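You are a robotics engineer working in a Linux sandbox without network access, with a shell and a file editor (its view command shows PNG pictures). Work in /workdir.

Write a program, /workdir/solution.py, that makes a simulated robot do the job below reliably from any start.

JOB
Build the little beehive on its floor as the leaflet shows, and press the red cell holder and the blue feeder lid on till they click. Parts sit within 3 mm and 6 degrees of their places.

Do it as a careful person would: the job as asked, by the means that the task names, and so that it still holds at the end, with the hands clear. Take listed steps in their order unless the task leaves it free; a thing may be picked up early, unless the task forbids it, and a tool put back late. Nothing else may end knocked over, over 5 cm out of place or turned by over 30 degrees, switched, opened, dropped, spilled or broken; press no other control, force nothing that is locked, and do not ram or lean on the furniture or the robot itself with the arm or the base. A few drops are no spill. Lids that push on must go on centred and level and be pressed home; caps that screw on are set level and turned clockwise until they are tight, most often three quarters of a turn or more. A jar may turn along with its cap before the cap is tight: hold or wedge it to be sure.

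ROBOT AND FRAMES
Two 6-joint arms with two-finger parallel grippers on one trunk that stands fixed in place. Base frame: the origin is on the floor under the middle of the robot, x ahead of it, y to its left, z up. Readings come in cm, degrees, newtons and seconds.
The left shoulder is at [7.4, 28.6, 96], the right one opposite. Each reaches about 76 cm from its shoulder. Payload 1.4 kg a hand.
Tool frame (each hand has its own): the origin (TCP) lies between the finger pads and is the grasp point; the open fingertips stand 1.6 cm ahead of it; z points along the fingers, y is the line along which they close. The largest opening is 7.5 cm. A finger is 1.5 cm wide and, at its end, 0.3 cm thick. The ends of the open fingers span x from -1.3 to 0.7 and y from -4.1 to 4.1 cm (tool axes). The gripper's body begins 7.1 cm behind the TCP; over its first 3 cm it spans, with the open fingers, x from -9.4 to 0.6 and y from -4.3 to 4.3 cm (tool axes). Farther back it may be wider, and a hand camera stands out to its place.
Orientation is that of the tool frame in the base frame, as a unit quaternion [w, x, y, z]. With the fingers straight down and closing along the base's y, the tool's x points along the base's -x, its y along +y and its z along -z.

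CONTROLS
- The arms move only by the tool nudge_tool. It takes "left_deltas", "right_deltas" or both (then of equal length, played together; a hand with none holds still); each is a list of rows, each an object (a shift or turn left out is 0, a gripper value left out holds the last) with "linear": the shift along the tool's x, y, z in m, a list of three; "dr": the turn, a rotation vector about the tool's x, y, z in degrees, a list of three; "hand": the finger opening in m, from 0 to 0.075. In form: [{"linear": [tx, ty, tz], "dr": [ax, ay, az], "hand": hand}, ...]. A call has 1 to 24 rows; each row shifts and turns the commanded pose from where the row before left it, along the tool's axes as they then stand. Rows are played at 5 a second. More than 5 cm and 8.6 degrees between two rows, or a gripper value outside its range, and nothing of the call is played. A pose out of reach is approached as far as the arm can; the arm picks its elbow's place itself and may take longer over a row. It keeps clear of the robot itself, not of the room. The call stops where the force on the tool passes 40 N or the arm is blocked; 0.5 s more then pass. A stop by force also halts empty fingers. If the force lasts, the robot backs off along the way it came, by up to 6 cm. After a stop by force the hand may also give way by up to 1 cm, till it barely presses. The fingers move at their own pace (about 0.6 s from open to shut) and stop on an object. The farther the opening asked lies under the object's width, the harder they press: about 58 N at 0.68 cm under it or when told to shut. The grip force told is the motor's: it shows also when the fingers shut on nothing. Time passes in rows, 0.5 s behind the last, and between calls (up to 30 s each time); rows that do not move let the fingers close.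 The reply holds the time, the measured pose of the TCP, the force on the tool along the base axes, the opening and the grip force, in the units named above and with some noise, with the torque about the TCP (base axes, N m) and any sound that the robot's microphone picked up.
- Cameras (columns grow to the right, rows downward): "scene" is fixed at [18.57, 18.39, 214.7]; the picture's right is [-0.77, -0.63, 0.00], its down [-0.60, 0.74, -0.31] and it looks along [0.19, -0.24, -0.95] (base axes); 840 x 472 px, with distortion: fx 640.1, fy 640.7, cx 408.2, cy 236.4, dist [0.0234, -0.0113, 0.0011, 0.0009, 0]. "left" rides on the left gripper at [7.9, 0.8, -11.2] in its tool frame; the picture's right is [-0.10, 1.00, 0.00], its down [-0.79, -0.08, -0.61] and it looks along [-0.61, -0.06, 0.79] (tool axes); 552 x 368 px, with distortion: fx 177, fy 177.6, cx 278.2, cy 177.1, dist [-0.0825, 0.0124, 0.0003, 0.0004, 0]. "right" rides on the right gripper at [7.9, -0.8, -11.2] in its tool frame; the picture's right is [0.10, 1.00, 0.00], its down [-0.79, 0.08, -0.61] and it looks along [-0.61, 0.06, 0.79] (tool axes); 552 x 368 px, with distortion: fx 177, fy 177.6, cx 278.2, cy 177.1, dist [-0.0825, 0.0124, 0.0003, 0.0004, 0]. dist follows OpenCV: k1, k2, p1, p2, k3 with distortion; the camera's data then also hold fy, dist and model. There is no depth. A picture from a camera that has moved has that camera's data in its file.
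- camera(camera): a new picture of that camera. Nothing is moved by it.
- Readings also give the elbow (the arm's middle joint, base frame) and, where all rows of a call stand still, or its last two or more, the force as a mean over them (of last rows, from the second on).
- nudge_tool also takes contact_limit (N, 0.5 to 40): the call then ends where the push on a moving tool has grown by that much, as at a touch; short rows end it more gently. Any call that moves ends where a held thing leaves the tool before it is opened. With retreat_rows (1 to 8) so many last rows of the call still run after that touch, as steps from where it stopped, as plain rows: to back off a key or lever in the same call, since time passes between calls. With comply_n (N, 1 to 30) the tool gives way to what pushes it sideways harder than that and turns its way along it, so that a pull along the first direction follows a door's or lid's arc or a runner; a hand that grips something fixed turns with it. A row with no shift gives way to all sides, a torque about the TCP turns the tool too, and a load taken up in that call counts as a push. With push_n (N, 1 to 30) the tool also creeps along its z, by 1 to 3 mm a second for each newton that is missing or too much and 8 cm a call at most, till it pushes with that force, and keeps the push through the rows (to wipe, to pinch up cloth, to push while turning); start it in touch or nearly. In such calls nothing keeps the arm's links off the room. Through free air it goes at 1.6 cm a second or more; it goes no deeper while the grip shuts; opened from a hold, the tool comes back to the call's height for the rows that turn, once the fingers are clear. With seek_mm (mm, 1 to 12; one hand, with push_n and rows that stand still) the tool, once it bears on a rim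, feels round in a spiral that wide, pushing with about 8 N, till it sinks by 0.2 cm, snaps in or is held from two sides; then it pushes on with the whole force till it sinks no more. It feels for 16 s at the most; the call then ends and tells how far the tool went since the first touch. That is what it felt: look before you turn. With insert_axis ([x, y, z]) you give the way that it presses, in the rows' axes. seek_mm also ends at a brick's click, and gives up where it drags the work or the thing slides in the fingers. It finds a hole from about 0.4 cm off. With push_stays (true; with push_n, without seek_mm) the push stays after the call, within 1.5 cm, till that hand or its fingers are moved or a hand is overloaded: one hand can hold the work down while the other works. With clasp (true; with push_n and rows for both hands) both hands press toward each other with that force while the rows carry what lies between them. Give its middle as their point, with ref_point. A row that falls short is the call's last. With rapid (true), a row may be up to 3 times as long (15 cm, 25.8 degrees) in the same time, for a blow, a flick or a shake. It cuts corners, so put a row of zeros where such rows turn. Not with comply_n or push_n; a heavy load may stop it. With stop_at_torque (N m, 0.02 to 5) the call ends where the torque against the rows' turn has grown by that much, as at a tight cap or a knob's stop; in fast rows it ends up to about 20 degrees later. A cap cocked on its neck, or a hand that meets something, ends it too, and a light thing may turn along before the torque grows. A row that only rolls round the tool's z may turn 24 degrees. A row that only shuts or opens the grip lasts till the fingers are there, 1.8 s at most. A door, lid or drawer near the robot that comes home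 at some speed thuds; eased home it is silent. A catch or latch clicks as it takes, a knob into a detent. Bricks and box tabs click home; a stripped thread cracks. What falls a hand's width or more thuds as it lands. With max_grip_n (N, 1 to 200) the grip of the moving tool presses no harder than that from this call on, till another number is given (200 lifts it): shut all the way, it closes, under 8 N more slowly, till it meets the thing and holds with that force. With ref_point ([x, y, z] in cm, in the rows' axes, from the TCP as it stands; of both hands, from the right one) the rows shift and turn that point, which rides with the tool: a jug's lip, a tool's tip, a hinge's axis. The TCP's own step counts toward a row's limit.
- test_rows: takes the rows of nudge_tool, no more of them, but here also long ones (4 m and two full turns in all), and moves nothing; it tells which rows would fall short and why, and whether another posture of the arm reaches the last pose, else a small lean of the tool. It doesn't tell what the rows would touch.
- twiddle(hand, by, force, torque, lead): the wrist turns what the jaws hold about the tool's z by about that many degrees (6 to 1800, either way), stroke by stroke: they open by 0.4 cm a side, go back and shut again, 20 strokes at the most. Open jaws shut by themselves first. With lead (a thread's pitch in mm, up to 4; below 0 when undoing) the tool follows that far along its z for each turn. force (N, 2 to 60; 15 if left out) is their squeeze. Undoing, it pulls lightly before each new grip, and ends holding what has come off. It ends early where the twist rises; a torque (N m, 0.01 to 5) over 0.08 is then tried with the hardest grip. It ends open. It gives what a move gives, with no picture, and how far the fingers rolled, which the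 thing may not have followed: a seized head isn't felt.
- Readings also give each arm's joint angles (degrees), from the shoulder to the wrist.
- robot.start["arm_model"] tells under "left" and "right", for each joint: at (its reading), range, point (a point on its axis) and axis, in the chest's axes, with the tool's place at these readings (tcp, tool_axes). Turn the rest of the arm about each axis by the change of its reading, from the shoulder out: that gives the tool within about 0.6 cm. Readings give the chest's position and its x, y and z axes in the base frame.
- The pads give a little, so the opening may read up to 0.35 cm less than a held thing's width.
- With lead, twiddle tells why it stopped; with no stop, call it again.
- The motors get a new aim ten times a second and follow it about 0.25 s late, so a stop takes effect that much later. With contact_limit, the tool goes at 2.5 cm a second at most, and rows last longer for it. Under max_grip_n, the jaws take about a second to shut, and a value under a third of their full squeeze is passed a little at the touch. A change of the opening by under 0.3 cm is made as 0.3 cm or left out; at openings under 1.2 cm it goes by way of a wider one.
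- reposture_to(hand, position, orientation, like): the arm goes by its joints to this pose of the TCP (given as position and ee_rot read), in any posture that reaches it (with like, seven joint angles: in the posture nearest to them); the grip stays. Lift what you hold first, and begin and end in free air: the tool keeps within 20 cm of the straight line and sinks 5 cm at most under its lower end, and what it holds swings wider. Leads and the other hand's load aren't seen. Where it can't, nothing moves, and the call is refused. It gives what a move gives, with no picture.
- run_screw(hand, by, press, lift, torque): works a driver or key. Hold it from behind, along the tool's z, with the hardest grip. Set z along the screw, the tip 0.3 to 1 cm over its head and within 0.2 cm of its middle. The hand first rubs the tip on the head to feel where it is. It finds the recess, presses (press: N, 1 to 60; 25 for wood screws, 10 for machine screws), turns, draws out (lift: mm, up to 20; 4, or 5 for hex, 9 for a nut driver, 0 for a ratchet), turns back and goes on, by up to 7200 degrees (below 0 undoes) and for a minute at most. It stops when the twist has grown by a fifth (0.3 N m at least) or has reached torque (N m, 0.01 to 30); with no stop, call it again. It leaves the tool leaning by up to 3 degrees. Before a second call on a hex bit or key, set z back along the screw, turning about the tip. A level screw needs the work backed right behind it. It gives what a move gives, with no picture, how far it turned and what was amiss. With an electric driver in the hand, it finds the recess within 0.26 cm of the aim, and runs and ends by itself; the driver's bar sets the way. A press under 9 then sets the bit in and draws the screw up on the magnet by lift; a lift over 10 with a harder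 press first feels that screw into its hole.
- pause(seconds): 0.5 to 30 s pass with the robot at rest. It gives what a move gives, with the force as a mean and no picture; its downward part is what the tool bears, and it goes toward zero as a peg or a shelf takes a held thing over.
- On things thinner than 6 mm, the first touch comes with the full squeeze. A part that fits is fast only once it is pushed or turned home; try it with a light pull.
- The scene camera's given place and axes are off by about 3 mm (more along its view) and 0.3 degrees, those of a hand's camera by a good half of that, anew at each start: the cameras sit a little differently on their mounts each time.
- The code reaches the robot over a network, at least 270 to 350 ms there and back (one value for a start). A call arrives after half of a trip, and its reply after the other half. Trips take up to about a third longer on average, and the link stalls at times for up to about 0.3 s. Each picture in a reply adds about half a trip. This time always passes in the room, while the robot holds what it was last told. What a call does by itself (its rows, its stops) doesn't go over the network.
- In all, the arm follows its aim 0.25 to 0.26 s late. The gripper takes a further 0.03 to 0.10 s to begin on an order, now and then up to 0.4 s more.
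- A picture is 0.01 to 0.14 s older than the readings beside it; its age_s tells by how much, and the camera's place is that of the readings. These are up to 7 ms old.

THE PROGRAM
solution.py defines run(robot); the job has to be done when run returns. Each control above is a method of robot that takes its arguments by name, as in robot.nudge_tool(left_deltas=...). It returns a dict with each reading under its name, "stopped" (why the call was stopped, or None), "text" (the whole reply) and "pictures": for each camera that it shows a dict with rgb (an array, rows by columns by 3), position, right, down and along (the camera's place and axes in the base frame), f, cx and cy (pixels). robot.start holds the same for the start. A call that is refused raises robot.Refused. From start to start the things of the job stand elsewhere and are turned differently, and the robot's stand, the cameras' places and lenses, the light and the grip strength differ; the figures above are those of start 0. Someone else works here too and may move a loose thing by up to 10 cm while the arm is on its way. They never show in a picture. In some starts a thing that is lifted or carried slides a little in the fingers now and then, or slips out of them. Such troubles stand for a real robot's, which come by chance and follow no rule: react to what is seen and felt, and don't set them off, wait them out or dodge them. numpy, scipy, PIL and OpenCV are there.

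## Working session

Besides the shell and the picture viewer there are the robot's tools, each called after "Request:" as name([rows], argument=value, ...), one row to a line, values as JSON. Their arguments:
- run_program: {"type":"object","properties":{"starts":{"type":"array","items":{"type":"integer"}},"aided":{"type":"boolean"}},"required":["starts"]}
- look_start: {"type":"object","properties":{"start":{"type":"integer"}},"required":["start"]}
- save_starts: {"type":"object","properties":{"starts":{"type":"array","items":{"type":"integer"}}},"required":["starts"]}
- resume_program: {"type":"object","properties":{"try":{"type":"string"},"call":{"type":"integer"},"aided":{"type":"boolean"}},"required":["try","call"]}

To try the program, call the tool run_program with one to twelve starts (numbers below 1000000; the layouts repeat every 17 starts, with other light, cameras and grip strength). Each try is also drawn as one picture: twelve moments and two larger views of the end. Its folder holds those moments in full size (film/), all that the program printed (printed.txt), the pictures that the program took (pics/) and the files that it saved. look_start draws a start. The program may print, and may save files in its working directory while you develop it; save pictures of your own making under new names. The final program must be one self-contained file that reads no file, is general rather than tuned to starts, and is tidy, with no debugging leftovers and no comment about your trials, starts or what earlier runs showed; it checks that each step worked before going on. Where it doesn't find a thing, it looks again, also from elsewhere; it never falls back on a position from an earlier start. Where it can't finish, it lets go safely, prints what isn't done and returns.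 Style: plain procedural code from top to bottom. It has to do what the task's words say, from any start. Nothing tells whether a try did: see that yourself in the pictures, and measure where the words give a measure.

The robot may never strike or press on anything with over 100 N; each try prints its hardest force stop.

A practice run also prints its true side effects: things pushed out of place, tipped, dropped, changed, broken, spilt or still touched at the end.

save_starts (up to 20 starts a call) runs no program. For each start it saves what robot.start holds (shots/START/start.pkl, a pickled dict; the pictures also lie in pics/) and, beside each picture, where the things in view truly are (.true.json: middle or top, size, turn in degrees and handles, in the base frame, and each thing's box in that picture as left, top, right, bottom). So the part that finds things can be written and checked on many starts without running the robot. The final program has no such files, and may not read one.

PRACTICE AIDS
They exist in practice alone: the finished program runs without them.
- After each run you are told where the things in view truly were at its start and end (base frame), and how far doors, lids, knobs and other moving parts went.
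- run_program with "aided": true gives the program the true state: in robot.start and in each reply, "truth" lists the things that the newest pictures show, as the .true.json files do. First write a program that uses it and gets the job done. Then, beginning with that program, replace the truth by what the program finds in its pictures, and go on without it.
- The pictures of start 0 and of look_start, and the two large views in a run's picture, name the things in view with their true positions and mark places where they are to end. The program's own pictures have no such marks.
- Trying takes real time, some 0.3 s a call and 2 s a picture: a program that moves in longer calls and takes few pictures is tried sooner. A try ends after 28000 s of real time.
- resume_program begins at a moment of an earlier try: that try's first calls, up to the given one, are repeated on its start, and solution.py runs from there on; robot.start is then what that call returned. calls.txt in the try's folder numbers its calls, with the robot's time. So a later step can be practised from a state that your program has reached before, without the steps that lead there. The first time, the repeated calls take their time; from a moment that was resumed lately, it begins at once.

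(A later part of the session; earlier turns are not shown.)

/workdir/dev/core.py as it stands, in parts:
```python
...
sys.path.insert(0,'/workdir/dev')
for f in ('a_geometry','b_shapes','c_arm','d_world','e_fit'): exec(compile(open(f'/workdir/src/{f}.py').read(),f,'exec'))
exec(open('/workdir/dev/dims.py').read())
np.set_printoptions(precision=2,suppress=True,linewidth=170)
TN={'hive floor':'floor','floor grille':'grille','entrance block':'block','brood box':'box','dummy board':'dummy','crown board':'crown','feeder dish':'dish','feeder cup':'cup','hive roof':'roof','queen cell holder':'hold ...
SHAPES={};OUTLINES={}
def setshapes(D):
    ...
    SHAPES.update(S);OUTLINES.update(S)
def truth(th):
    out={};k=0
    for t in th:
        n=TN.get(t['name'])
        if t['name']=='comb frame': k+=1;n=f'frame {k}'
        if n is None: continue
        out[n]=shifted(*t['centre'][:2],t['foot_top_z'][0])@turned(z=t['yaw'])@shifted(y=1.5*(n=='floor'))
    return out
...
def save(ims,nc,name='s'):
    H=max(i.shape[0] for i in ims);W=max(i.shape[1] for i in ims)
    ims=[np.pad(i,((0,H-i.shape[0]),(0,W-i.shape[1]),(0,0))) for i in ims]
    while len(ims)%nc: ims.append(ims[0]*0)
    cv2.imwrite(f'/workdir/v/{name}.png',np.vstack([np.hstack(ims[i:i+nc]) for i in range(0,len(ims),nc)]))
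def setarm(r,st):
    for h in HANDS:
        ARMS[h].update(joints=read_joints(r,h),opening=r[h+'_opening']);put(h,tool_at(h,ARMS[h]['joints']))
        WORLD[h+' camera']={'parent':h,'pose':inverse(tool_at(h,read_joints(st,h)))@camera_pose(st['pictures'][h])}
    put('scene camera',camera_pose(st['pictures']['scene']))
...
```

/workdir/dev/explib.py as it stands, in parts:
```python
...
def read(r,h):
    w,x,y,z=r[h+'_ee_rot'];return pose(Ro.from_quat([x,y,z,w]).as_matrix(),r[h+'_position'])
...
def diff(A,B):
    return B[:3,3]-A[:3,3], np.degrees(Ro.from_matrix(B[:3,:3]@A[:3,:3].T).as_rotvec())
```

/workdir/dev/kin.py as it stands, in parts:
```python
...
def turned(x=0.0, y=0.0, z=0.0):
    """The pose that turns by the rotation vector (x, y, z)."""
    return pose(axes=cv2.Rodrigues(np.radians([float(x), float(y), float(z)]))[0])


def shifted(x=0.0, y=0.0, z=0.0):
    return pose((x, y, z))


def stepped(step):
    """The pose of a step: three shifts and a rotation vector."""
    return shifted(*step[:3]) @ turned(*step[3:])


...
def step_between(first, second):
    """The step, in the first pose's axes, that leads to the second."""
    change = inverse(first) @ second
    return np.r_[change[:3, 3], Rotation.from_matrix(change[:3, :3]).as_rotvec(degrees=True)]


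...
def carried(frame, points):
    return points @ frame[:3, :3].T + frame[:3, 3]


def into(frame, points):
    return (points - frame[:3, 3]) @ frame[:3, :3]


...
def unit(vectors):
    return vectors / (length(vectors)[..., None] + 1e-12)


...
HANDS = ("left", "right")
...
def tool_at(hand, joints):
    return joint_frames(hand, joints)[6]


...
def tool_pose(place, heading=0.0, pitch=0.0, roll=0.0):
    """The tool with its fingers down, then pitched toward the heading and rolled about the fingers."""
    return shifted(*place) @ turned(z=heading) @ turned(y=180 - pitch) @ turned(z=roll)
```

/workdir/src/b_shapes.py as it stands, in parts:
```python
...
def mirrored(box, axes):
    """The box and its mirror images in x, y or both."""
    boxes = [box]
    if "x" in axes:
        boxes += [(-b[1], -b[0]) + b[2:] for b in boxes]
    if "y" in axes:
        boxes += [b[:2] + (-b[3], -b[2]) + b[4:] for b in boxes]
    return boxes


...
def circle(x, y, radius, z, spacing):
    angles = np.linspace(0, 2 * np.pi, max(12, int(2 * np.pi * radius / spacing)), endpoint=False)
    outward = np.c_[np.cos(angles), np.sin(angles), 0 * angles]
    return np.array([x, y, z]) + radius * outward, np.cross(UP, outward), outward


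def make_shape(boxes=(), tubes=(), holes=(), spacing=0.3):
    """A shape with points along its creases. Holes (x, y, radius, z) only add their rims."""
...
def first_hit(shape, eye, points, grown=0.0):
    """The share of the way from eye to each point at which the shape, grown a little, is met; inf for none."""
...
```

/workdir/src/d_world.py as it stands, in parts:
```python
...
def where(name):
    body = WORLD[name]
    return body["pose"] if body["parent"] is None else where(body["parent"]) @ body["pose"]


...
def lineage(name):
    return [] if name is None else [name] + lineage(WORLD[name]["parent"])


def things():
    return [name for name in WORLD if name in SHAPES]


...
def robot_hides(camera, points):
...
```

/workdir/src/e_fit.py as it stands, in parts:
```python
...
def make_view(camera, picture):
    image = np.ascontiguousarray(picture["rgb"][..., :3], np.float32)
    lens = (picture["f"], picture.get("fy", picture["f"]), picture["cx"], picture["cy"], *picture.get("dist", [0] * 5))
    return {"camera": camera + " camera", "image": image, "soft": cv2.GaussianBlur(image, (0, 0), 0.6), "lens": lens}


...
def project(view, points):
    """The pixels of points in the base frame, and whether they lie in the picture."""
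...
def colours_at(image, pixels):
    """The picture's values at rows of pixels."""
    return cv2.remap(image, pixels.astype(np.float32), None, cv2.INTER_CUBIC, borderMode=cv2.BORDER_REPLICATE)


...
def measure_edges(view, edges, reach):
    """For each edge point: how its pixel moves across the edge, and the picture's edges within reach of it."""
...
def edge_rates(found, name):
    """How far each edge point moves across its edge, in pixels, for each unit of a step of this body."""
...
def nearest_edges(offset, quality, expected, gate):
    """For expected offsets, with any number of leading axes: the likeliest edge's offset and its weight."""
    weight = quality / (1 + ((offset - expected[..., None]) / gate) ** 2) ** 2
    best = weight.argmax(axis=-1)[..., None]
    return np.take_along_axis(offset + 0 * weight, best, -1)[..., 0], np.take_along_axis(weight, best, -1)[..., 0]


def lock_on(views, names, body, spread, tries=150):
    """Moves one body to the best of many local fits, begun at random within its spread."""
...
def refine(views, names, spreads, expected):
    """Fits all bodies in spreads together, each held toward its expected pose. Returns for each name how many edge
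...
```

```bash
cd /workdir; cat > dev/t.py <<'EOF'
from core import *
ims=[]
def segs(half):
    L=[]
    for s in(-1,1):
        P=lambda x,y,z:np.array([x,s*(half+y),z])
        L+=[(P(.65,0,1.6),P(.65,0,-5.4)),(P(.65,.2,1.6),P(.65,.58,-1.2)),(P(.65,.58,-1.2),P(.65,2.3,-5.4)),(P(-.35,0,1.6),P(-2.6,0,-1.2)),(P(-2.6,0,-1.2),P(-6,0,-5.4)),(P(-.35,0,1.6),P(.65,0,1.6))]
    return L
for s,h in ((0,'left'),(5,'right'),(9,'left'),(12,'right')):
    st=pickle.load(open(f'shots/{s}/start.pkl','rb'));setarm(st,st);v=make_view(h,st['pictures'][h])
    sc=3.2;im=cv2.resize((255*(v['image']/255)**.6).astype(np.uint8)[...,::-1],None,fx=sc,fy=sc,interpolation=cv2.INTER_CUBIC)
    for a,b in segs(3.75):
        for u in project(v,carried(where(h),np.linspace(a,b,12)))[0]: cv2.circle(im,tuple(np.rint(((u+.5)*sc-.5)*8).astype(int).tolist()),8,(255,0,255),-1,cv2.LINE_AA,3)
    ims.append(im[int(140*sc):int(290*sc),int(135*sc):int(415*sc)][::-1,::-1])
save(ims,2)
EOF
python dev/t.py
```

```text
(no output)
```

View /workdir/v/s.png

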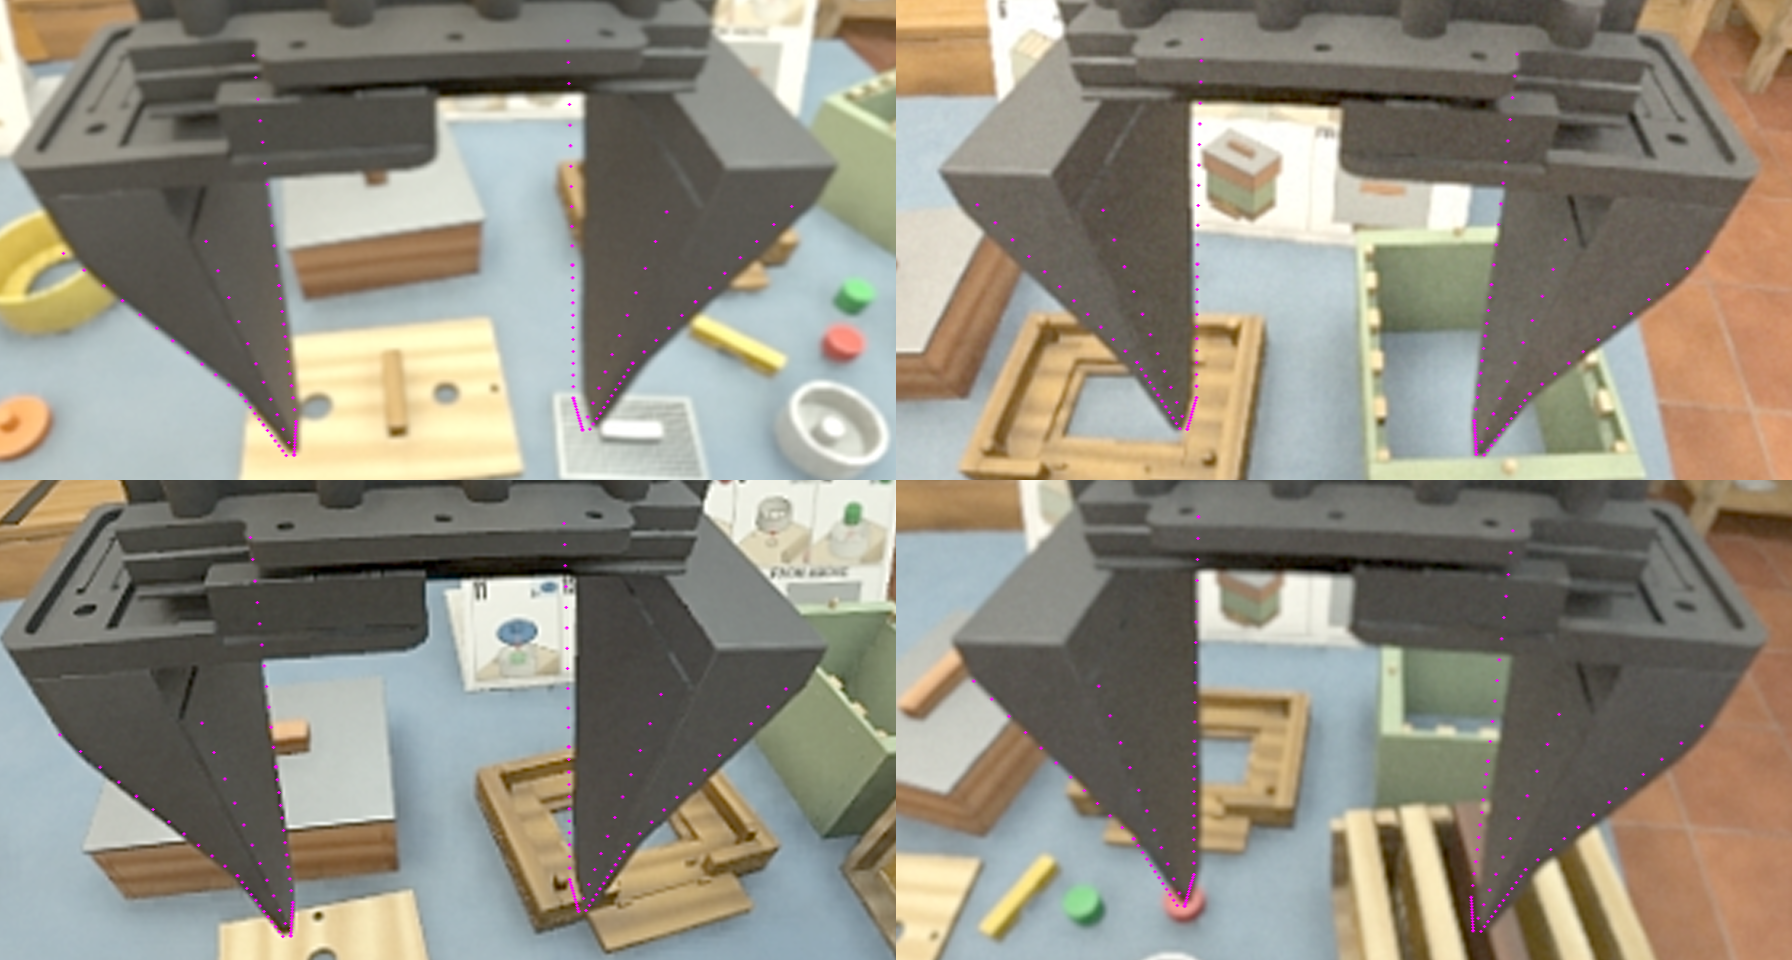

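```bash
cd /workdir; cat > dev/fing.py <<'EOF'
from core import *
V=np.array([[[x,s*(3.75+y),z] for x,y,z in ((-4.4,0,-3.4),(-1.6,0,0),(-.35,0,1.5),(.65,0,1.6),(.65,.2,1.6),(.65,.55,-1.0),(.65,1.9,-4.4))] for s in(-1,1)])
V0=V.copy()
SEG=[(0,1,14),(1,2,8),(2,3,6),(4,5,10),(5,6,14)]
def outline(V,h):
    P=[];A=[];W=[]
    for f in range(2):
        for a,b,n in SEG:
            for t in (np.arange(n)+.5)/n:
                P.append(V[f,a]*(1-t)+V[f,b]*t);A.append(unit(V[f,b]-V[f,a]));w=np.zeros((2,7));w[f,a]=1-t;w[f,b]=t;W.append(w.ravel())
    m=np.array([1,1 if h=='left' else -1,1]);return np.array(P)*m,np.array(A)*m,np.array(W),m
S=[]
for s in range(17):
    st=pickle.load(open(f'shots/{s}/start.pkl','rb'))
    for h in HANDS: S.append([st,h,make_view(h,st['pictures'][h]),np.zeros(6)])
sp=np.array([.15,.15,.2,.17,.17,.17])
for it in range(14):
    n=42+6*len(S);H=np.zeros((n,n));g=np.zeros(n);res=[]
    for k,(st,h,v,d) in enumerate(S):
        setarm(st,st);WORLD[h+' camera']['pose']=WORLD[h+' camera']['pose']@stepped(d)
        P,A,W,m=outline(V,h);f=measure_edges(v,{h:(P,A)},7)
        f['owner'][:]=h
        Jc=edge_rates(f,h+' camera');pv=f['push']@where(h)[:3,:3]*m
        J=np.zeros((len(P),n));J[:,:42]=(W[:,:,None]*pv[:,None]).reshape(len(P),42)*(it>2);J[:,42+6*k:48+6*k]=Jc
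        t,w=nearest_edges(f['offset'],f['quality'],np.zeros(len(P)),max(1,5-it*.6))
        H+=J.T*w@J*4;g+=J.T*w@t*4;res.append(np.median(abs(t)))
    pr=np.r_[np.tile([1/.15**2,1/.3**2,1/.15**2],14),np.tile(1/sp**2,len(S))];x=np.r_[(V-V0).ravel(),np.concatenate([s[3] for s in S])]
    dx=np.linalg.solve(H+np.diag(pr),g-pr*x);V+=dx[:42].reshape(V.shape)
    for k,s in enumerate(S): s[3]=s[3]+dx[42+6*k:48+6*k]
print(np.array(res));print(V);D=np.array([s[3] for s in S]);print(D[0::2].mean(0),D[1::2].mean(0),D.std(0),abs(D).max(0))
EOF
python dev/fing.py
```

```text
[0.09 0.1  0.12 0.08 0.07 0.08 0.08 0.07 0.07 0.11 0.08 0.08 0.11 0.1  0.08 0.06 0.07 0.08 0.06 0.1  0.09 0.1  0.07 0.11 0.09 0.1  0.06 0.08 0.11 0.1  0.09 0.1  0.1
 0.1 ]
[[[-4.39 -3.82 -3.41]
  [-1.57 -3.68  0.04]
  [-0.36 -3.71  1.48]
  [ 0.65 -3.77  1.6 ]
  [ 0.64 -3.98  1.6 ]
  [ 0.6  -4.51 -1.08]
  [ 0.73 -5.73 -4.39]]

 [[-4.4   3.87 -3.4 ]
  [-1.59  3.71  0.01]
  [-0.33  3.72  1.49]
  [ 0.65  3.78  1.6 ]
  [ 0.65  4.    1.6 ]
  [ 0.6   4.5  -1.07]
  [ 0.72  5.75 -4.39]]]
[ 0.03 -0.02  0.06  0.01  0.03  0.03] [ 0.03  0.02 -0.05 -0.01  0.03  0.03] [0.08 0.09 0.18 0.06 0.03 0.09] [0.21 0.18 0.36 0.16 0.08 0.23]
```

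```bash
cd /workdir; git init -q 2>/dev/null; python - <<'EOF'
import re
s=open('src/b_shapes.py').read()
s=s.replace('''    boxes = [box]
''','''    boxes = [tuple(box)]
''')
open('src/b_shapes.py','w').write(s)
EOF
cat > src/f_parts.py <<'EOF'


# -------------------------------------------------------------------------------------------------------------- parts
# The hive's x runs along its long side, and its entrance faces -y.

TABLE = 74.0
FRAMES = ["frame 1", "frame 2", "frame 3", "frame 4"]
ORDER = ["grille", "block", "box", *FRAMES, "dummy", "crown", "holder", "dish", "cup", "lid", "roof"]

SHAPES = {
    "floor": make_shape(
        mirrored((7.5, 8.9, -6.5, 6.5, 0, 0.8), "x") + mirrored((4.2, 8.9, -6.5, 6.5, 0.8, 1.2), "x")
        + mirrored((-4.2, 4.2, 2.7, 6.5, 0.8, 1.2), "y") + mirrored((4.95, 8.9, -6.5, 6.5, 1.2, 1.6), "x")
        + mirrored((-4.95, 4.95, 3.45, 6.5, 1.2, 1.6), "y") + mirrored((7.7, 8.9, -6.5, 6.5, 1.6, 3.2), "x")
        + mirrored((3.55, 7.7, -6.5, -5.3, 1.6, 3.2), "x") + mirrored((6.9, 7.55, 4.5, 5.15, 1.6, 3.9), "xy")
        + mirrored((2.5, 3.3, -5.15, -4.9, 1.6, 1.9), "x") + mirrored((2.5, 3.3, -6.9, -6.65, 1.6, 1.9), "x")
        + [(-7.7, 7.7, 5.3, 6.5, 1.6, 3.2), (-5.5, 5.5, -9.5, -6.5, 1.2, 1.6)]),
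    "grille": make_shape([(-4.8, 4.8, -3.3, 3.3, 0, 0.3), (-2, 2, -0.5, 0.5, 0.3, 1.6)]),
    "block": make_shape([(-3.4, 3.4, -0.6, 0.6, 0.6, 1.55)] + mirrored((1.2, 3.4, -0.6, 0.6, 0, 0.6), "x")),
    "box": make_shape(
        mirrored((7.7, 8.9, -6.5, 6.5, 0, 9), "x") + mirrored((-7.7, 7.7, 5.3, 6.5, 0, 8.2), "y")
        + mirrored((-7.7, 7.7, 6.1, 6.5, 8.2, 9), "y") + mirrored((0.9, 2.1, 5.45, 6.1, 8.2, 8.8), "xy")
        + mirrored((3.9, 5.1, 5.45, 6.1, 8.2, 8.8), "xy") + mirrored((6.9, 7.5, 5.45, 6.1, 8.2, 8.8), "xy"),
        [(x, 0, 0, 0.25, 9, 9.75) for x in (-8.2, 8.2)]),
    **dict.fromkeys(FRAMES, make_shape(
        [(-0.8, 0.8, -6, 6, 6.8, 7.6), (-0.6, 0.6, -4.3, 4.3, 0, 0.6), (-0.2, 0.2, -4.3, 4.3, 0.6, 6.8)]
        + mirrored((-0.6, 0.6, 4.3, 4.9, 0, 6.8), "y"))),
    "dummy": make_shape([(-0.8, 0.8, -6, 6, 6.8, 7.6), (-0.4, 0.4, -4.9, 4.9, 0, 6.8)]),
    "crown": make_shape([(-8.9, 8.9, -6.5, 6.5, 0, 0.6), (0.4, 1.6, -3, 3, 0.6, 2.4)],
                        holes=[(-4.3, 0, 1.15, 0.6), (4.9, 0, 0.95, 0.6), (-8.2, 0, 0.38, 0.6), (8.2, 0, 0.38, 0.6)]),
    "holder": make_shape(tubes=[(0, 0, 0, 0.85, 0, 0.8), (0, 0, 0, 1.4, 0.8, 2.0)]),
    "dish": make_shape(tubes=[(0, 0, 0, 1.0, 0, 0.5), (0, 0, 0, 3.0, 0.5, 0.8), (0, 0, 2.7, 3.0, 0.8, 3.0),
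                              (0, 0, 0, 0.6, 0.8, 2.0)]),
    "cup": make_shape(tubes=[(0, 0, 0, 1.25, 0, 1.9)]),
    "lid": make_shape(tubes=[(0, 0, 0, 2.6, 0, 0.3), (0, 0, 0, 3.0, 0.3, 0.6), (0, 0, 0, 0.7, 0.6, 1.8)]),
    "roof": make_shape([(-9.9, 9.9, -7.5, 7.5, 0, 5.7), (-10, 10, -7.6, 7.6, 5.7, 6), (-4.5, 4.5, -0.9, 0.9, 6, 7.8)]),
    "stand": make_shape(
        [(-8.5, 8.5, -6.3, 6.3, 0, 0.6)] + mirrored((-8.5, 8.5, 5.4, 6.3, 0.6, 8), "y")
        + mirrored((1.1, 2.3, 5.4, 6.3, 8, 8.2), "xy") + mirrored((4.5, 5.7, 5.4, 6.3, 8, 8.2), "xy")
        + mirrored((7.9, 8.5, 5.4, 6.3, 8, 8.2), "xy")),
    "leaflet": make_shape([(-21, 21, -15.5, 15.5, 0, 0.2)], spacing=0.8)}
IN_STAND = {name: shifted(x, 0, 1.2) for name, x in zip(FRAMES + ["dummy"], (-6.8, -3.4, 3.4, 6.8, 0))}


def finger_outline(opening):
    """Points along the edges at which a hand's camera sees its own fingers against the room."""
    knots = np.array([(-4.4, 0.09, -3.4), (-1.58, -0.05, 0.02), (-0.35, -0.03, 1.49), (0.65, 0.03, 1.6),
                      (0.65, 0.24, 1.6), (0.6, 0.75, -1.08), (0.72, 2.0, -4.39)]) + (0, opening / 2, 0)
    lines = [np.linspace(knots[i], knots[i + 1], 15) * (1, side, 1) for i in (0, 1, 2, 4, 5) for side in (-1, 1)]
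    return {"points": np.vstack([(line[1:] + line[:-1]) / 2 for line in lines]), "tubes": [],
            "along": unit(np.vstack([np.diff(line, axis=0) for line in lines]))}


OUTLINES = {**SHAPES, **dict.fromkeys(HANDS, finger_outline(7.5))}


def make_part(fold, holds, carrier=None, seat=(0, 0, 0), depth=0.0, lift=0.0, clicks=False):
    """fold: in how many turns the part looks the same. holds: where the fingertips take it, as (x, y, z, heading,
    width). depth: how far above its seat it can catch on a rim. lift: from how high it has to come straight down."""
    grasps = [(tool_pose((x, y, z + 0.5 * abs(np.sin(np.radians(pitch)))), heading, pitch) @ shifted(-0.15, 0, -1.6),
               width, pitch) for x, y, z, heading, width in holds for pitch in np.arange(-30, 61, 7.5)]
    return {"turns": np.array([turned(z=360 * i / fold) for i in range(fold)]), "round": fold > 2,
            "grasps": np.array([grasp[0] for grasp in grasps]), "widths": np.array([grasp[1] for grasp in grasps]),
            "pitches": np.array([grasp[2] for grasp in grasps]), "carrier": carrier, "seat": shifted(*seat),
            "depth": depth, "lift": max(lift, depth), "clicks": clicks}


BAR = [(0, 0, 6.6, 90, 1.6)]
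PARTS = {
    "floor": make_part(1, [(x, 0, 1.95, heading, 1.2) for x in (-8.3, 8.3) for heading in (-90, 90)]
                       + [(0, 5.9, 1.95, heading, 1.2) for heading in (0, 180)]),
    "grille": make_part(2, [(0, 0, 0.6, 0, 1.0)], "floor", (0, 0, 1.2), 0.4, 2.7),
    "block": make_part(2, [(0, 0, 0.4, 0, 1.2), (0, 0, 0.4, 90, 6.8)], "floor", (0, -5.9, 1.6), 1.6),
    "box": make_part(2, [(side * 8.3, 0, 6.8, 90, 1.2) for side in (-1, 1)]
                     + [(0, side * 5.9, 6.5, 0, 1.2) for side in (-1, 1)], "floor", (0, 0, 3.2), 0.7),
    **{name: make_part(2, BAR, "box", (x, 0, 1.4), 0.8, 8.2) for name, x in zip(FRAMES + ["dummy"], (-6, -3, 0, 3, 6))},
    "crown": make_part(1, [(1, 0, 0.95, heading, 1.2) for heading in (-90, 90)], "box", (0, 0, 9), 0.75),
    "holder": make_part(24, [(0, 0, 0.95, 0, 2.8)], "crown", (4.9, 0, -0.2), 0.8, 2.6, clicks=True),
    "dish": make_part(24, [(0, 0, 1.2, 0, 6.0)], "crown", (-4.3, 0, 0.1), 0.5, 2.3),
    "cup": make_part(24, [(0, 0, 0.8, 0, 2.5)], "dish", (0, 0, 0.8), 1.2, 2.2),
    "lid": make_part(24, [(0, 0, 0.85, 0, 1.4)], "dish", (0, 0, 2.7), 0.3, clicks=True),
    "roof": make_part(2, [(0, 0, 6.35, 0, 1.8)], "crown", (0, 0, -1.0), 1.6, 5.6)}


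def seat_in_hive(name):
    part = PARTS[name]
    return part["seat"] if part["carrier"] is None else seat_in_hive(part["carrier"]) @ part["seat"]


def is_built(name):
    return name in WORLD and "floor" in lineage(name)
EOF
python - <<'EOF'
import pickle,json
for s in range(17):
    st=pickle.load(open(f'/workdir/shots/{s}/start.pkl','rb'))
    names=set()
    for c in('scene','left','right'):
        for t in json.load(open(f'/workdir/shots/{s}/pics/000_{c}.true.json'))['things']: names.add(t['name'])
    print(s,len(names),[n for n in names if 'hive' not in n and 'feeder' not in n and 'board' not in n and 'frame' not in n],'truth' in st)
log=pickle.load(open('/workdir/runs/004_start3/log.pkl','rb'))
for l in log:
    for t in l[3].get('truth',[]):
        if 'leaf' in t['name']: print(t);raise SystemExit
EOF
```

```text
0 13 ['brood box', 'entrance block', 'queen cell holder', 'floor grille'] False
1 13 ['brood box', 'entrance block', 'queen cell holder', 'floor grille'] False
2 13 ['brood box', 'entrance block', 'queen cell holder', 'floor grille'] False
3 13 ['brood box', 'entrance block', 'queen cell holder', 'floor grille'] False
4 13 ['bowl hood', 'brood box', 'entrance block', 'queen cell holder', 'floor grille'] False
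5 13 ['brood box', 'entrance block', 'queen cell holder', 'floor grille'] False
6 13 ['brood box', 'entrance block', 'queen cell holder', 'floor grille'] False
7 13 ['brood box', 'entrance block', 'queen cell holder', 'floor grille'] False
8 13 ['bowl hood', 'brood box', 'entrance block', 'queen cell holder', 'floor grille'] False
9 13 ['brood box', 'entrance block', 'queen cell holder', 'floor grille'] False
10 13 ['brood box', 'entrance block', 'queen cell holder', 'floor grille'] False
11 13 ['brood box', 'entrance block', 'queen cell holder', 'floor grille'] False
12 13 ['float', 'brood box', 'entrance block', 'queen cell holder', 'floor grille'] False
13 13 ['brood box', 'entrance block', 'queen cell holder', 'floor grille'] False
14 13 ['float', 'brood box', 'entrance block', 'queen cell holder', 'floor grille'] False
15 13 ['brood box', 'entrance block', 'queen cell holder', 'floor grille'] False
16 13 ['brood box', 'entrance block', 'queen cell holder', 'floor grille'] False
{'name': 'beehive leaflet', 'centre': [75.3, -8.0, 87.3], 'size': [42.0, 19.3, 26.5], 'yaw': -94.0, 'tilt': 0, 'foot_top_z': [74.0, 100.5]}
```

```bash
cd /workdir; python - <<'EOF'
s=open('dev/core.py').read()
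s=s.replace("for f in ('a_geometry','b_shapes','c_arm','d_world','e_fit'): exec(compile(open(f'/workdir/src/{f}.py').read(),f,'exec'))\nexec(open('/workdir/dev/dims.py').read())","for f in sorted(glob.glob('/workdir/src/*.py')): exec(compile(open(f).read(),f,'exec'))")
a=s.index('SHAPES={};');b=s.index('def truth')
s=s[:a]+s[b:]
s+='''def load(s):
    WORLD.clear();st=pickle.load(open(f'/workdir/shots/{s}/start.pkl','rb'));setarm(st,st)
    return st,truth(json.load(open(f'/workdir/shots/{s}/pics/000_scene.true.json'))['things'])
'''
open('dev/core.py','w').write(s)
EOF
cat > dev/t.py <<'EOF'
from core import *
ims=[]
for s in (0,2,4,8,9,12,13,14):
    st,T=load(s);v=make_view('scene',st['pictures']['scene'])
    X,Y=np.meshgrid(np.arange(105,10,-1/3),np.arange(85,-65,-1/3),indexing='ij')
    px,ins=project(v,np.dstack([X,Y,0*X+74]));im=(colours_at(v['image'],px)*ins[...,None]).clip(0,255).astype(np.uint8)[...,::-1].copy()
    cv2.putText(im,str(s),(5,20),0,.7,(0,255,255),2);ims.append(im)
save(ims,4)
EOF
python dev/t.py
```

```text
(no output)
```

View /workdir/v/s.png

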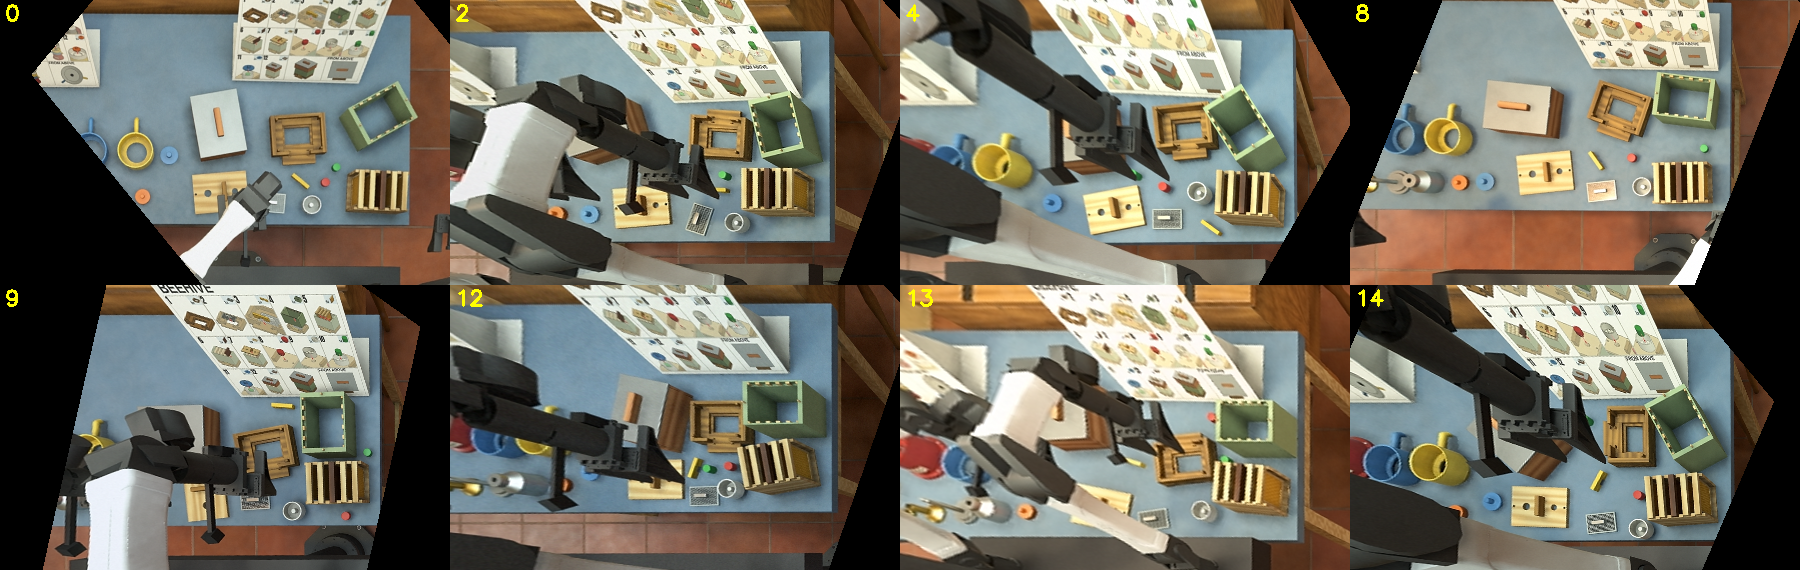

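```bash
cd /workdir; cat > dev/t.py <<'EOF'
from core import *
for s in range(17):
    st,T=load(s);p=st['pictures']['scene']
    print(s,np.array(p['position']).round(),round(p['f']),p['rgb'].shape[:2],ARMS['left']['joints'].round(),ARMS['right']['joints'].round(),where('left')[:3,3].round(),where('right')[:3,3].round())
for q in ([0,-40,150,60,0,0],[0,-20,130,60,0,0],[0,-30,100,80,0,0],[0,-20,90,85,0,0],[0,0,60,85,0,0],[0,0,80,80,0,0],[0,-60,170,60,0,0],[0,20,60,85,0,0]):
    T=tool_at('left',q);c=T@WORLD['left camera']['pose'];print(q,T[:3,3],c[:3,3],c[:3,2])
EOF
python dev/t.py
```

```text
0 [ 19.  18. 215.] 640 (472, 840) [-44.  15.  91.  73.   1. -43.] [-47.   3. 106.  70.   0. -46.] [26.  6. 96.] [ 21. -51.  96.]
1 [ 16.  49. 164.] 405 (472, 840) [ 27.   6. 103.  72.  -0.  26.] [13.  9. 99. 73. -0. 13.] [28. 43. 96.] [ 32. -23.  96.]
2 [   8. -101.  167.] 640 (472, 840) [-35.  22.  82.  76.  -0. -34.] [14. 11. 97. 72. -1. 14.] [32.  9. 96.] [ 33. -22.  96.]
3 [ 12. -68. 146.] 599 (472, 840) [-42.  13.  90.  77.   1. -42.] [26.  7. 88. 85. -0. 25.] [26.  8. 98.] [ 29. -17. 102.]
4 [  3. -71. 140.] 558 (472, 840) [ 22.   6. 103.  72.  -1.  21.] [14. 11. 97. 72. -1. 14.] [29. 41. 96.] [ 33. -22.  96.]
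5 [-25.  95. 213.] 640 (472, 840) [-32.  18.  81.  80.  -0. -32.] [13. 20. 85. 75. -0. 13.] [32. 11. 99.] [ 37. -22.  96.]
6 [ 29.   9. 183.] 590 (472, 840) [-43.  15.  83.  83.  -0. -42.] [16. 13. 94. 73. -1. 16.] [ 27.   7. 100.] [ 33. -21.  96.]
7 [  1.  13. 212.] 640 (472, 840) [-44.  17.  89.  74.  -0. -44.] [-46.   3. 106.  71.   0. -46.] [27.  5. 96.] [ 21. -51.  96.]
8 [ 34. -56. 172.] 578 (472, 840) [29.  5. 96. 79. -0. 29.] [-38.   6. 103.  71.   0. -37.] [28. 44. 99.] [ 25. -48.  96.]
9 [ 31. -63. 157.] 593 (472, 840) [-35.  22.  83.  75.   1. -34.] [20. 19. 88. 74. -1. 19.] [32.  9. 96.] [ 35. -18.  96.]
10 [   4. -105.  218.] 640 (472, 840) [-34.  20.  86.  75.   1. -33.] [28. 10. 90. 80. -1. 27.] [32. 10. 96.] [ 30. -15. 100.]
11 [ 12. -55. 166.] 640 (472, 840) [-49.  26.  77.  77.  -0. -48.] [-47.   4.  97.  79.   1. -47.] [27.  1. 96.] [ 21. -51. 100.]
12 [  17. -104.  154.] 640 (472, 840) [ 26.   6. 104.  71.  -1.  25.] [16. 14. 88. 78. -1. 16.] [28. 43. 96.] [ 34. -20.  99.]
13 [ -37. -173.  220.] 640 (472, 840) [-46.  21.  83.  75.  -0. -46.] [ 2. 17. 89. 74. -1.  2.] [27.  3. 96.] [ 37. -28.  96.]
14 [  8. -71. 140.] 635 (472, 840) [ 26.   6. 103.  71.  -1.  25.] [15. 12. 89. 79. -0. 15.] [28. 43. 96.] [ 33. -22.  99.]
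15 [ 43.  74. 148.] 497 (472, 840) [24.  6. 95. 79. -0. 23.] [17. 15. 92. 73. -1. 17.] [29. 42. 99.] [ 34. -20.  96.]
16 [ 13. -87. 176.] 640 (472, 840) [-35.  23.  81.  76.   1. -35.] [14. 10. 98. 72. -1. 14.] [32.  8. 96.] [ 33. -22.  96.]
[0, -40, 150, 60, 0, 0] [15.94 30.   89.05] [ 6.16 30.83 98.71] [ 0.74 -0.06 -0.67]
[0, -20, 130, 60, 0, 0] [23.88 30.   93.64] [ 14.1   30.83 103.3 ] [ 0.74 -0.06 -0.67]
[0, -30, 100, 80, 0, 0] [ 23.97  30.   109.87] [ 11.48  30.83 115.6 ] [ 0.92 -0.06 -0.38]
[0, -20, 90, 85, 0, 0] [ 26.11  30.   111.19] [ 14.16  30.83 117.99] [ 0.89 -0.06 -0.46]
[0, 0, 60, 85, 0, 0] [ 36.4   30.   117.64] [ 23.45  30.83 122.26] [ 0.95 -0.06 -0.3 ]
[0, 0, 80, 80, 0, 0] [ 35.17  30.   108.48] [ 23.86  30.83 116.29] [ 0.84 -0.06 -0.53]
[0, -60, 170, 60, 0, 0] [10.05 30.   82.03] [ 0.27 30.83 91.69] [ 0.74 -0.06 -0.67]
[0, 20, 60, 85, 0, 0] [ 42.08  30.   106.62] [ 31.49  30.83 115.39] [ 0.79 -0.06 -0.61]
```

```bash
cd /workdir; cat > dev/col.py <<'EOF'
from core import *
D={}
def feat(c): l=np.log(np.maximum(c,0)+10);return np.stack([l[...,0]-l[...,1],l[...,2]-l[...,1],l.mean(-1)],-1)
for s in range(17):
    st,T=load(s)
    for n,t in T.items(): put(n,t)
    for cam in ('scene','left','right'):
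        v=make_view(cam,st['pictures'][cam])
        if cam!='scene':
            E=where(cam);sp=np.array([.8,.8,.8,2,2,2])
            for k in range(3): lock_on([v],things(),cam,sp/(1+k*k))
            r=refine([v],things(),{cam:sp},{cam:E});sup=sum(a*b for a,b in r.values())/sum(a for a,b in r.values())
            if sup<.5: print(s,cam,'bad',round(sup,2));continue
        else:
            E=where('scene camera');sp=np.array([.3,.3,.4,.3,.3,.3]);lock_on([v],things(),'scene camera',sp);r=refine([v],things(),{'scene camera':sp},{'scene camera':E})
            print(s,step_between(E,where('scene camera')),{k:round(b,2) for k,(a,b) in r.items() if a and b<.55})
        eye=where(v['camera'])[:3,3]
        X,Y=np.meshgrid(np.arange(25,68,.35),np.arange(-48,42,.35));P=np.c_[X.ravel(),Y.ravel(),0*X.ravel()+74]
        X,Y=np.meshgrid(np.arange(20,75,.35),np.arange(-48,42,.35));P=np.c_[X.ravel(),Y.ravel(),0*X.ravel()+74]
        px,ins=project(v,P);ok=ins&~robot_hides(v['camera'],P);P=P[ok];px=px[ok]
        F=feat(np.vstack([colours_at(v['image'],px[None,i:i+30000])[0] for i in range(0,len(px),30000)]))
        N=things();Hh=np.array([first_hit(SHAPES[n],into(where(n),eye),into(where(n),P)) for n in N]);own=np.where(Hh.min(0)<1.001,Hh.argmin(0),-1)
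        blue=(F[:,1]-F[:,0]>.1)&(own<0);t0=np.median(F[blue],0)
        if cam=='scene':print('   table',t0)
        D.setdefault('table',[]).append((F-t0)[blue][::20])
        for k,n in enumerate(N): D.setdefault(n.split()[0],[]).append((F-t0)[own==k])
pickle.dump(D,open('dev/col.pkl','wb'))
EOF
time python dev/col.py; cat > dev/t.py <<'EOF'
from core import *
D=pickle.load(open('dev/col.pkl','rb'));ims=[]
for n,L in D.items():
    F=np.vstack([l[np.random.permutation(len(l))[:300]] for l in L]);im=np.full((200,400,3),255,np.uint8)
    for o,(a,b,sa,sb) in ((0,(0,1,60,60)),(200,(0,2,60,50))):
        h=np.histogram2d(F[:,b]*-sb+(60 if b==1 else 80),F[:,a]*sa+70,bins=200,range=[[0,200],[0,200]])[0]
        im[:,o:o+200]=(255*np.exp(-h/h.max()*12))[...,None];cv2.line(im,(o+70,0),(o+70,200),(0,200,0));y=60 if b==1 else 80;cv2.line(im,(o,y),(o+200,y),(0,200,0))
    cv2.putText(im,n,(5,15),0,.5,(0,0,255),1);cv2.rectangle(im,(0,0),(399,199),(0,0,0));ims.append(im)
save(ims,4)
EOF
python dev/t.py
```

```text
0 [ 0.01 -0.14 -0.06  0.01  0.19 -0.34] {}
   table [-0.16  0.06  4.98]
1 [ 0.38  0.24 -0.21  0.16 -0.1   0.  ] {}
   table [-0.21  0.08  5.08]
2 [-0.38  0.16 -0.08 -0.1   0.38 -0.01] {'holder': np.float64(0.21)}
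   table [-0.15  0.02  5.03]
3 [-0.07  0.14  0.4   0.03  0.01 -0.09] {'floor': np.float64(0.53), 'roof': np.float64(0.5)}
   table [-0.12  0.04  5.02]
4 [ 0.13  0.19  0.34 -0.21  0.48  0.14] {'floor': np.float64(0.52)}
   table [-0.16  0.03  5.14]
5 [ 0.12  0.2  -0.56  0.08 -0.02  0.01] {}
   table [-0.11  0.02  5.03]
6 [-0.01  0.18  0.04 -0.05 -0.14 -0.  ] {}
   table [-0.15  0.02  4.86]
7 [ 0.11  0.18  0.56 -0.08 -0.12  0.15] {}
   table [-0.14  0.01  4.99]
8 [ 0.09  0.5  -0.11  0.13  0.09 -0.52] {}
   table [-0.12  0.03  4.94]
9 [ 0.3  -0.07  0.15 -0.36 -0.08  0.19] {}
   table [-0.18  0.1   4.93]
10 [-0.01 -0.02  0.02 -0.13  0.08  0.06] {'dummy': np.float64(0.47)}
   table [-0.16  0.    4.84]
11 [ 0.17  0.08 -0.59 -0.04  0.05  0.01] {}
   table [-0.16  0.06  4.98]
12 [ 0.33 -0.27 -0.49  0.02  0.08  0.09] {}
   table [-0.21  0.1   4.95]
13 [ 0.13  0.19 -0.19  0.12 -0.09  0.05] {}
   table [-0.12  0.01  5.15]
14 [-0.28 -0.24  0.23 -0.33  0.22  0.13] {'floor': np.float64(0.54)}
   table [-0.18  0.06  5.01]
15 [ 0.5   0.34 -0.22  0.2  -0.32  0.06] {}
   table [-0.13  0.04  4.97]
16 [ 0.07 -0.09 -0.48 -0.12 -0.03 -0.03] {}
   table [-0.17  0.04  5.04]
real	0m38.277s
user	1m4.494s
sys	0m0.764s
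```

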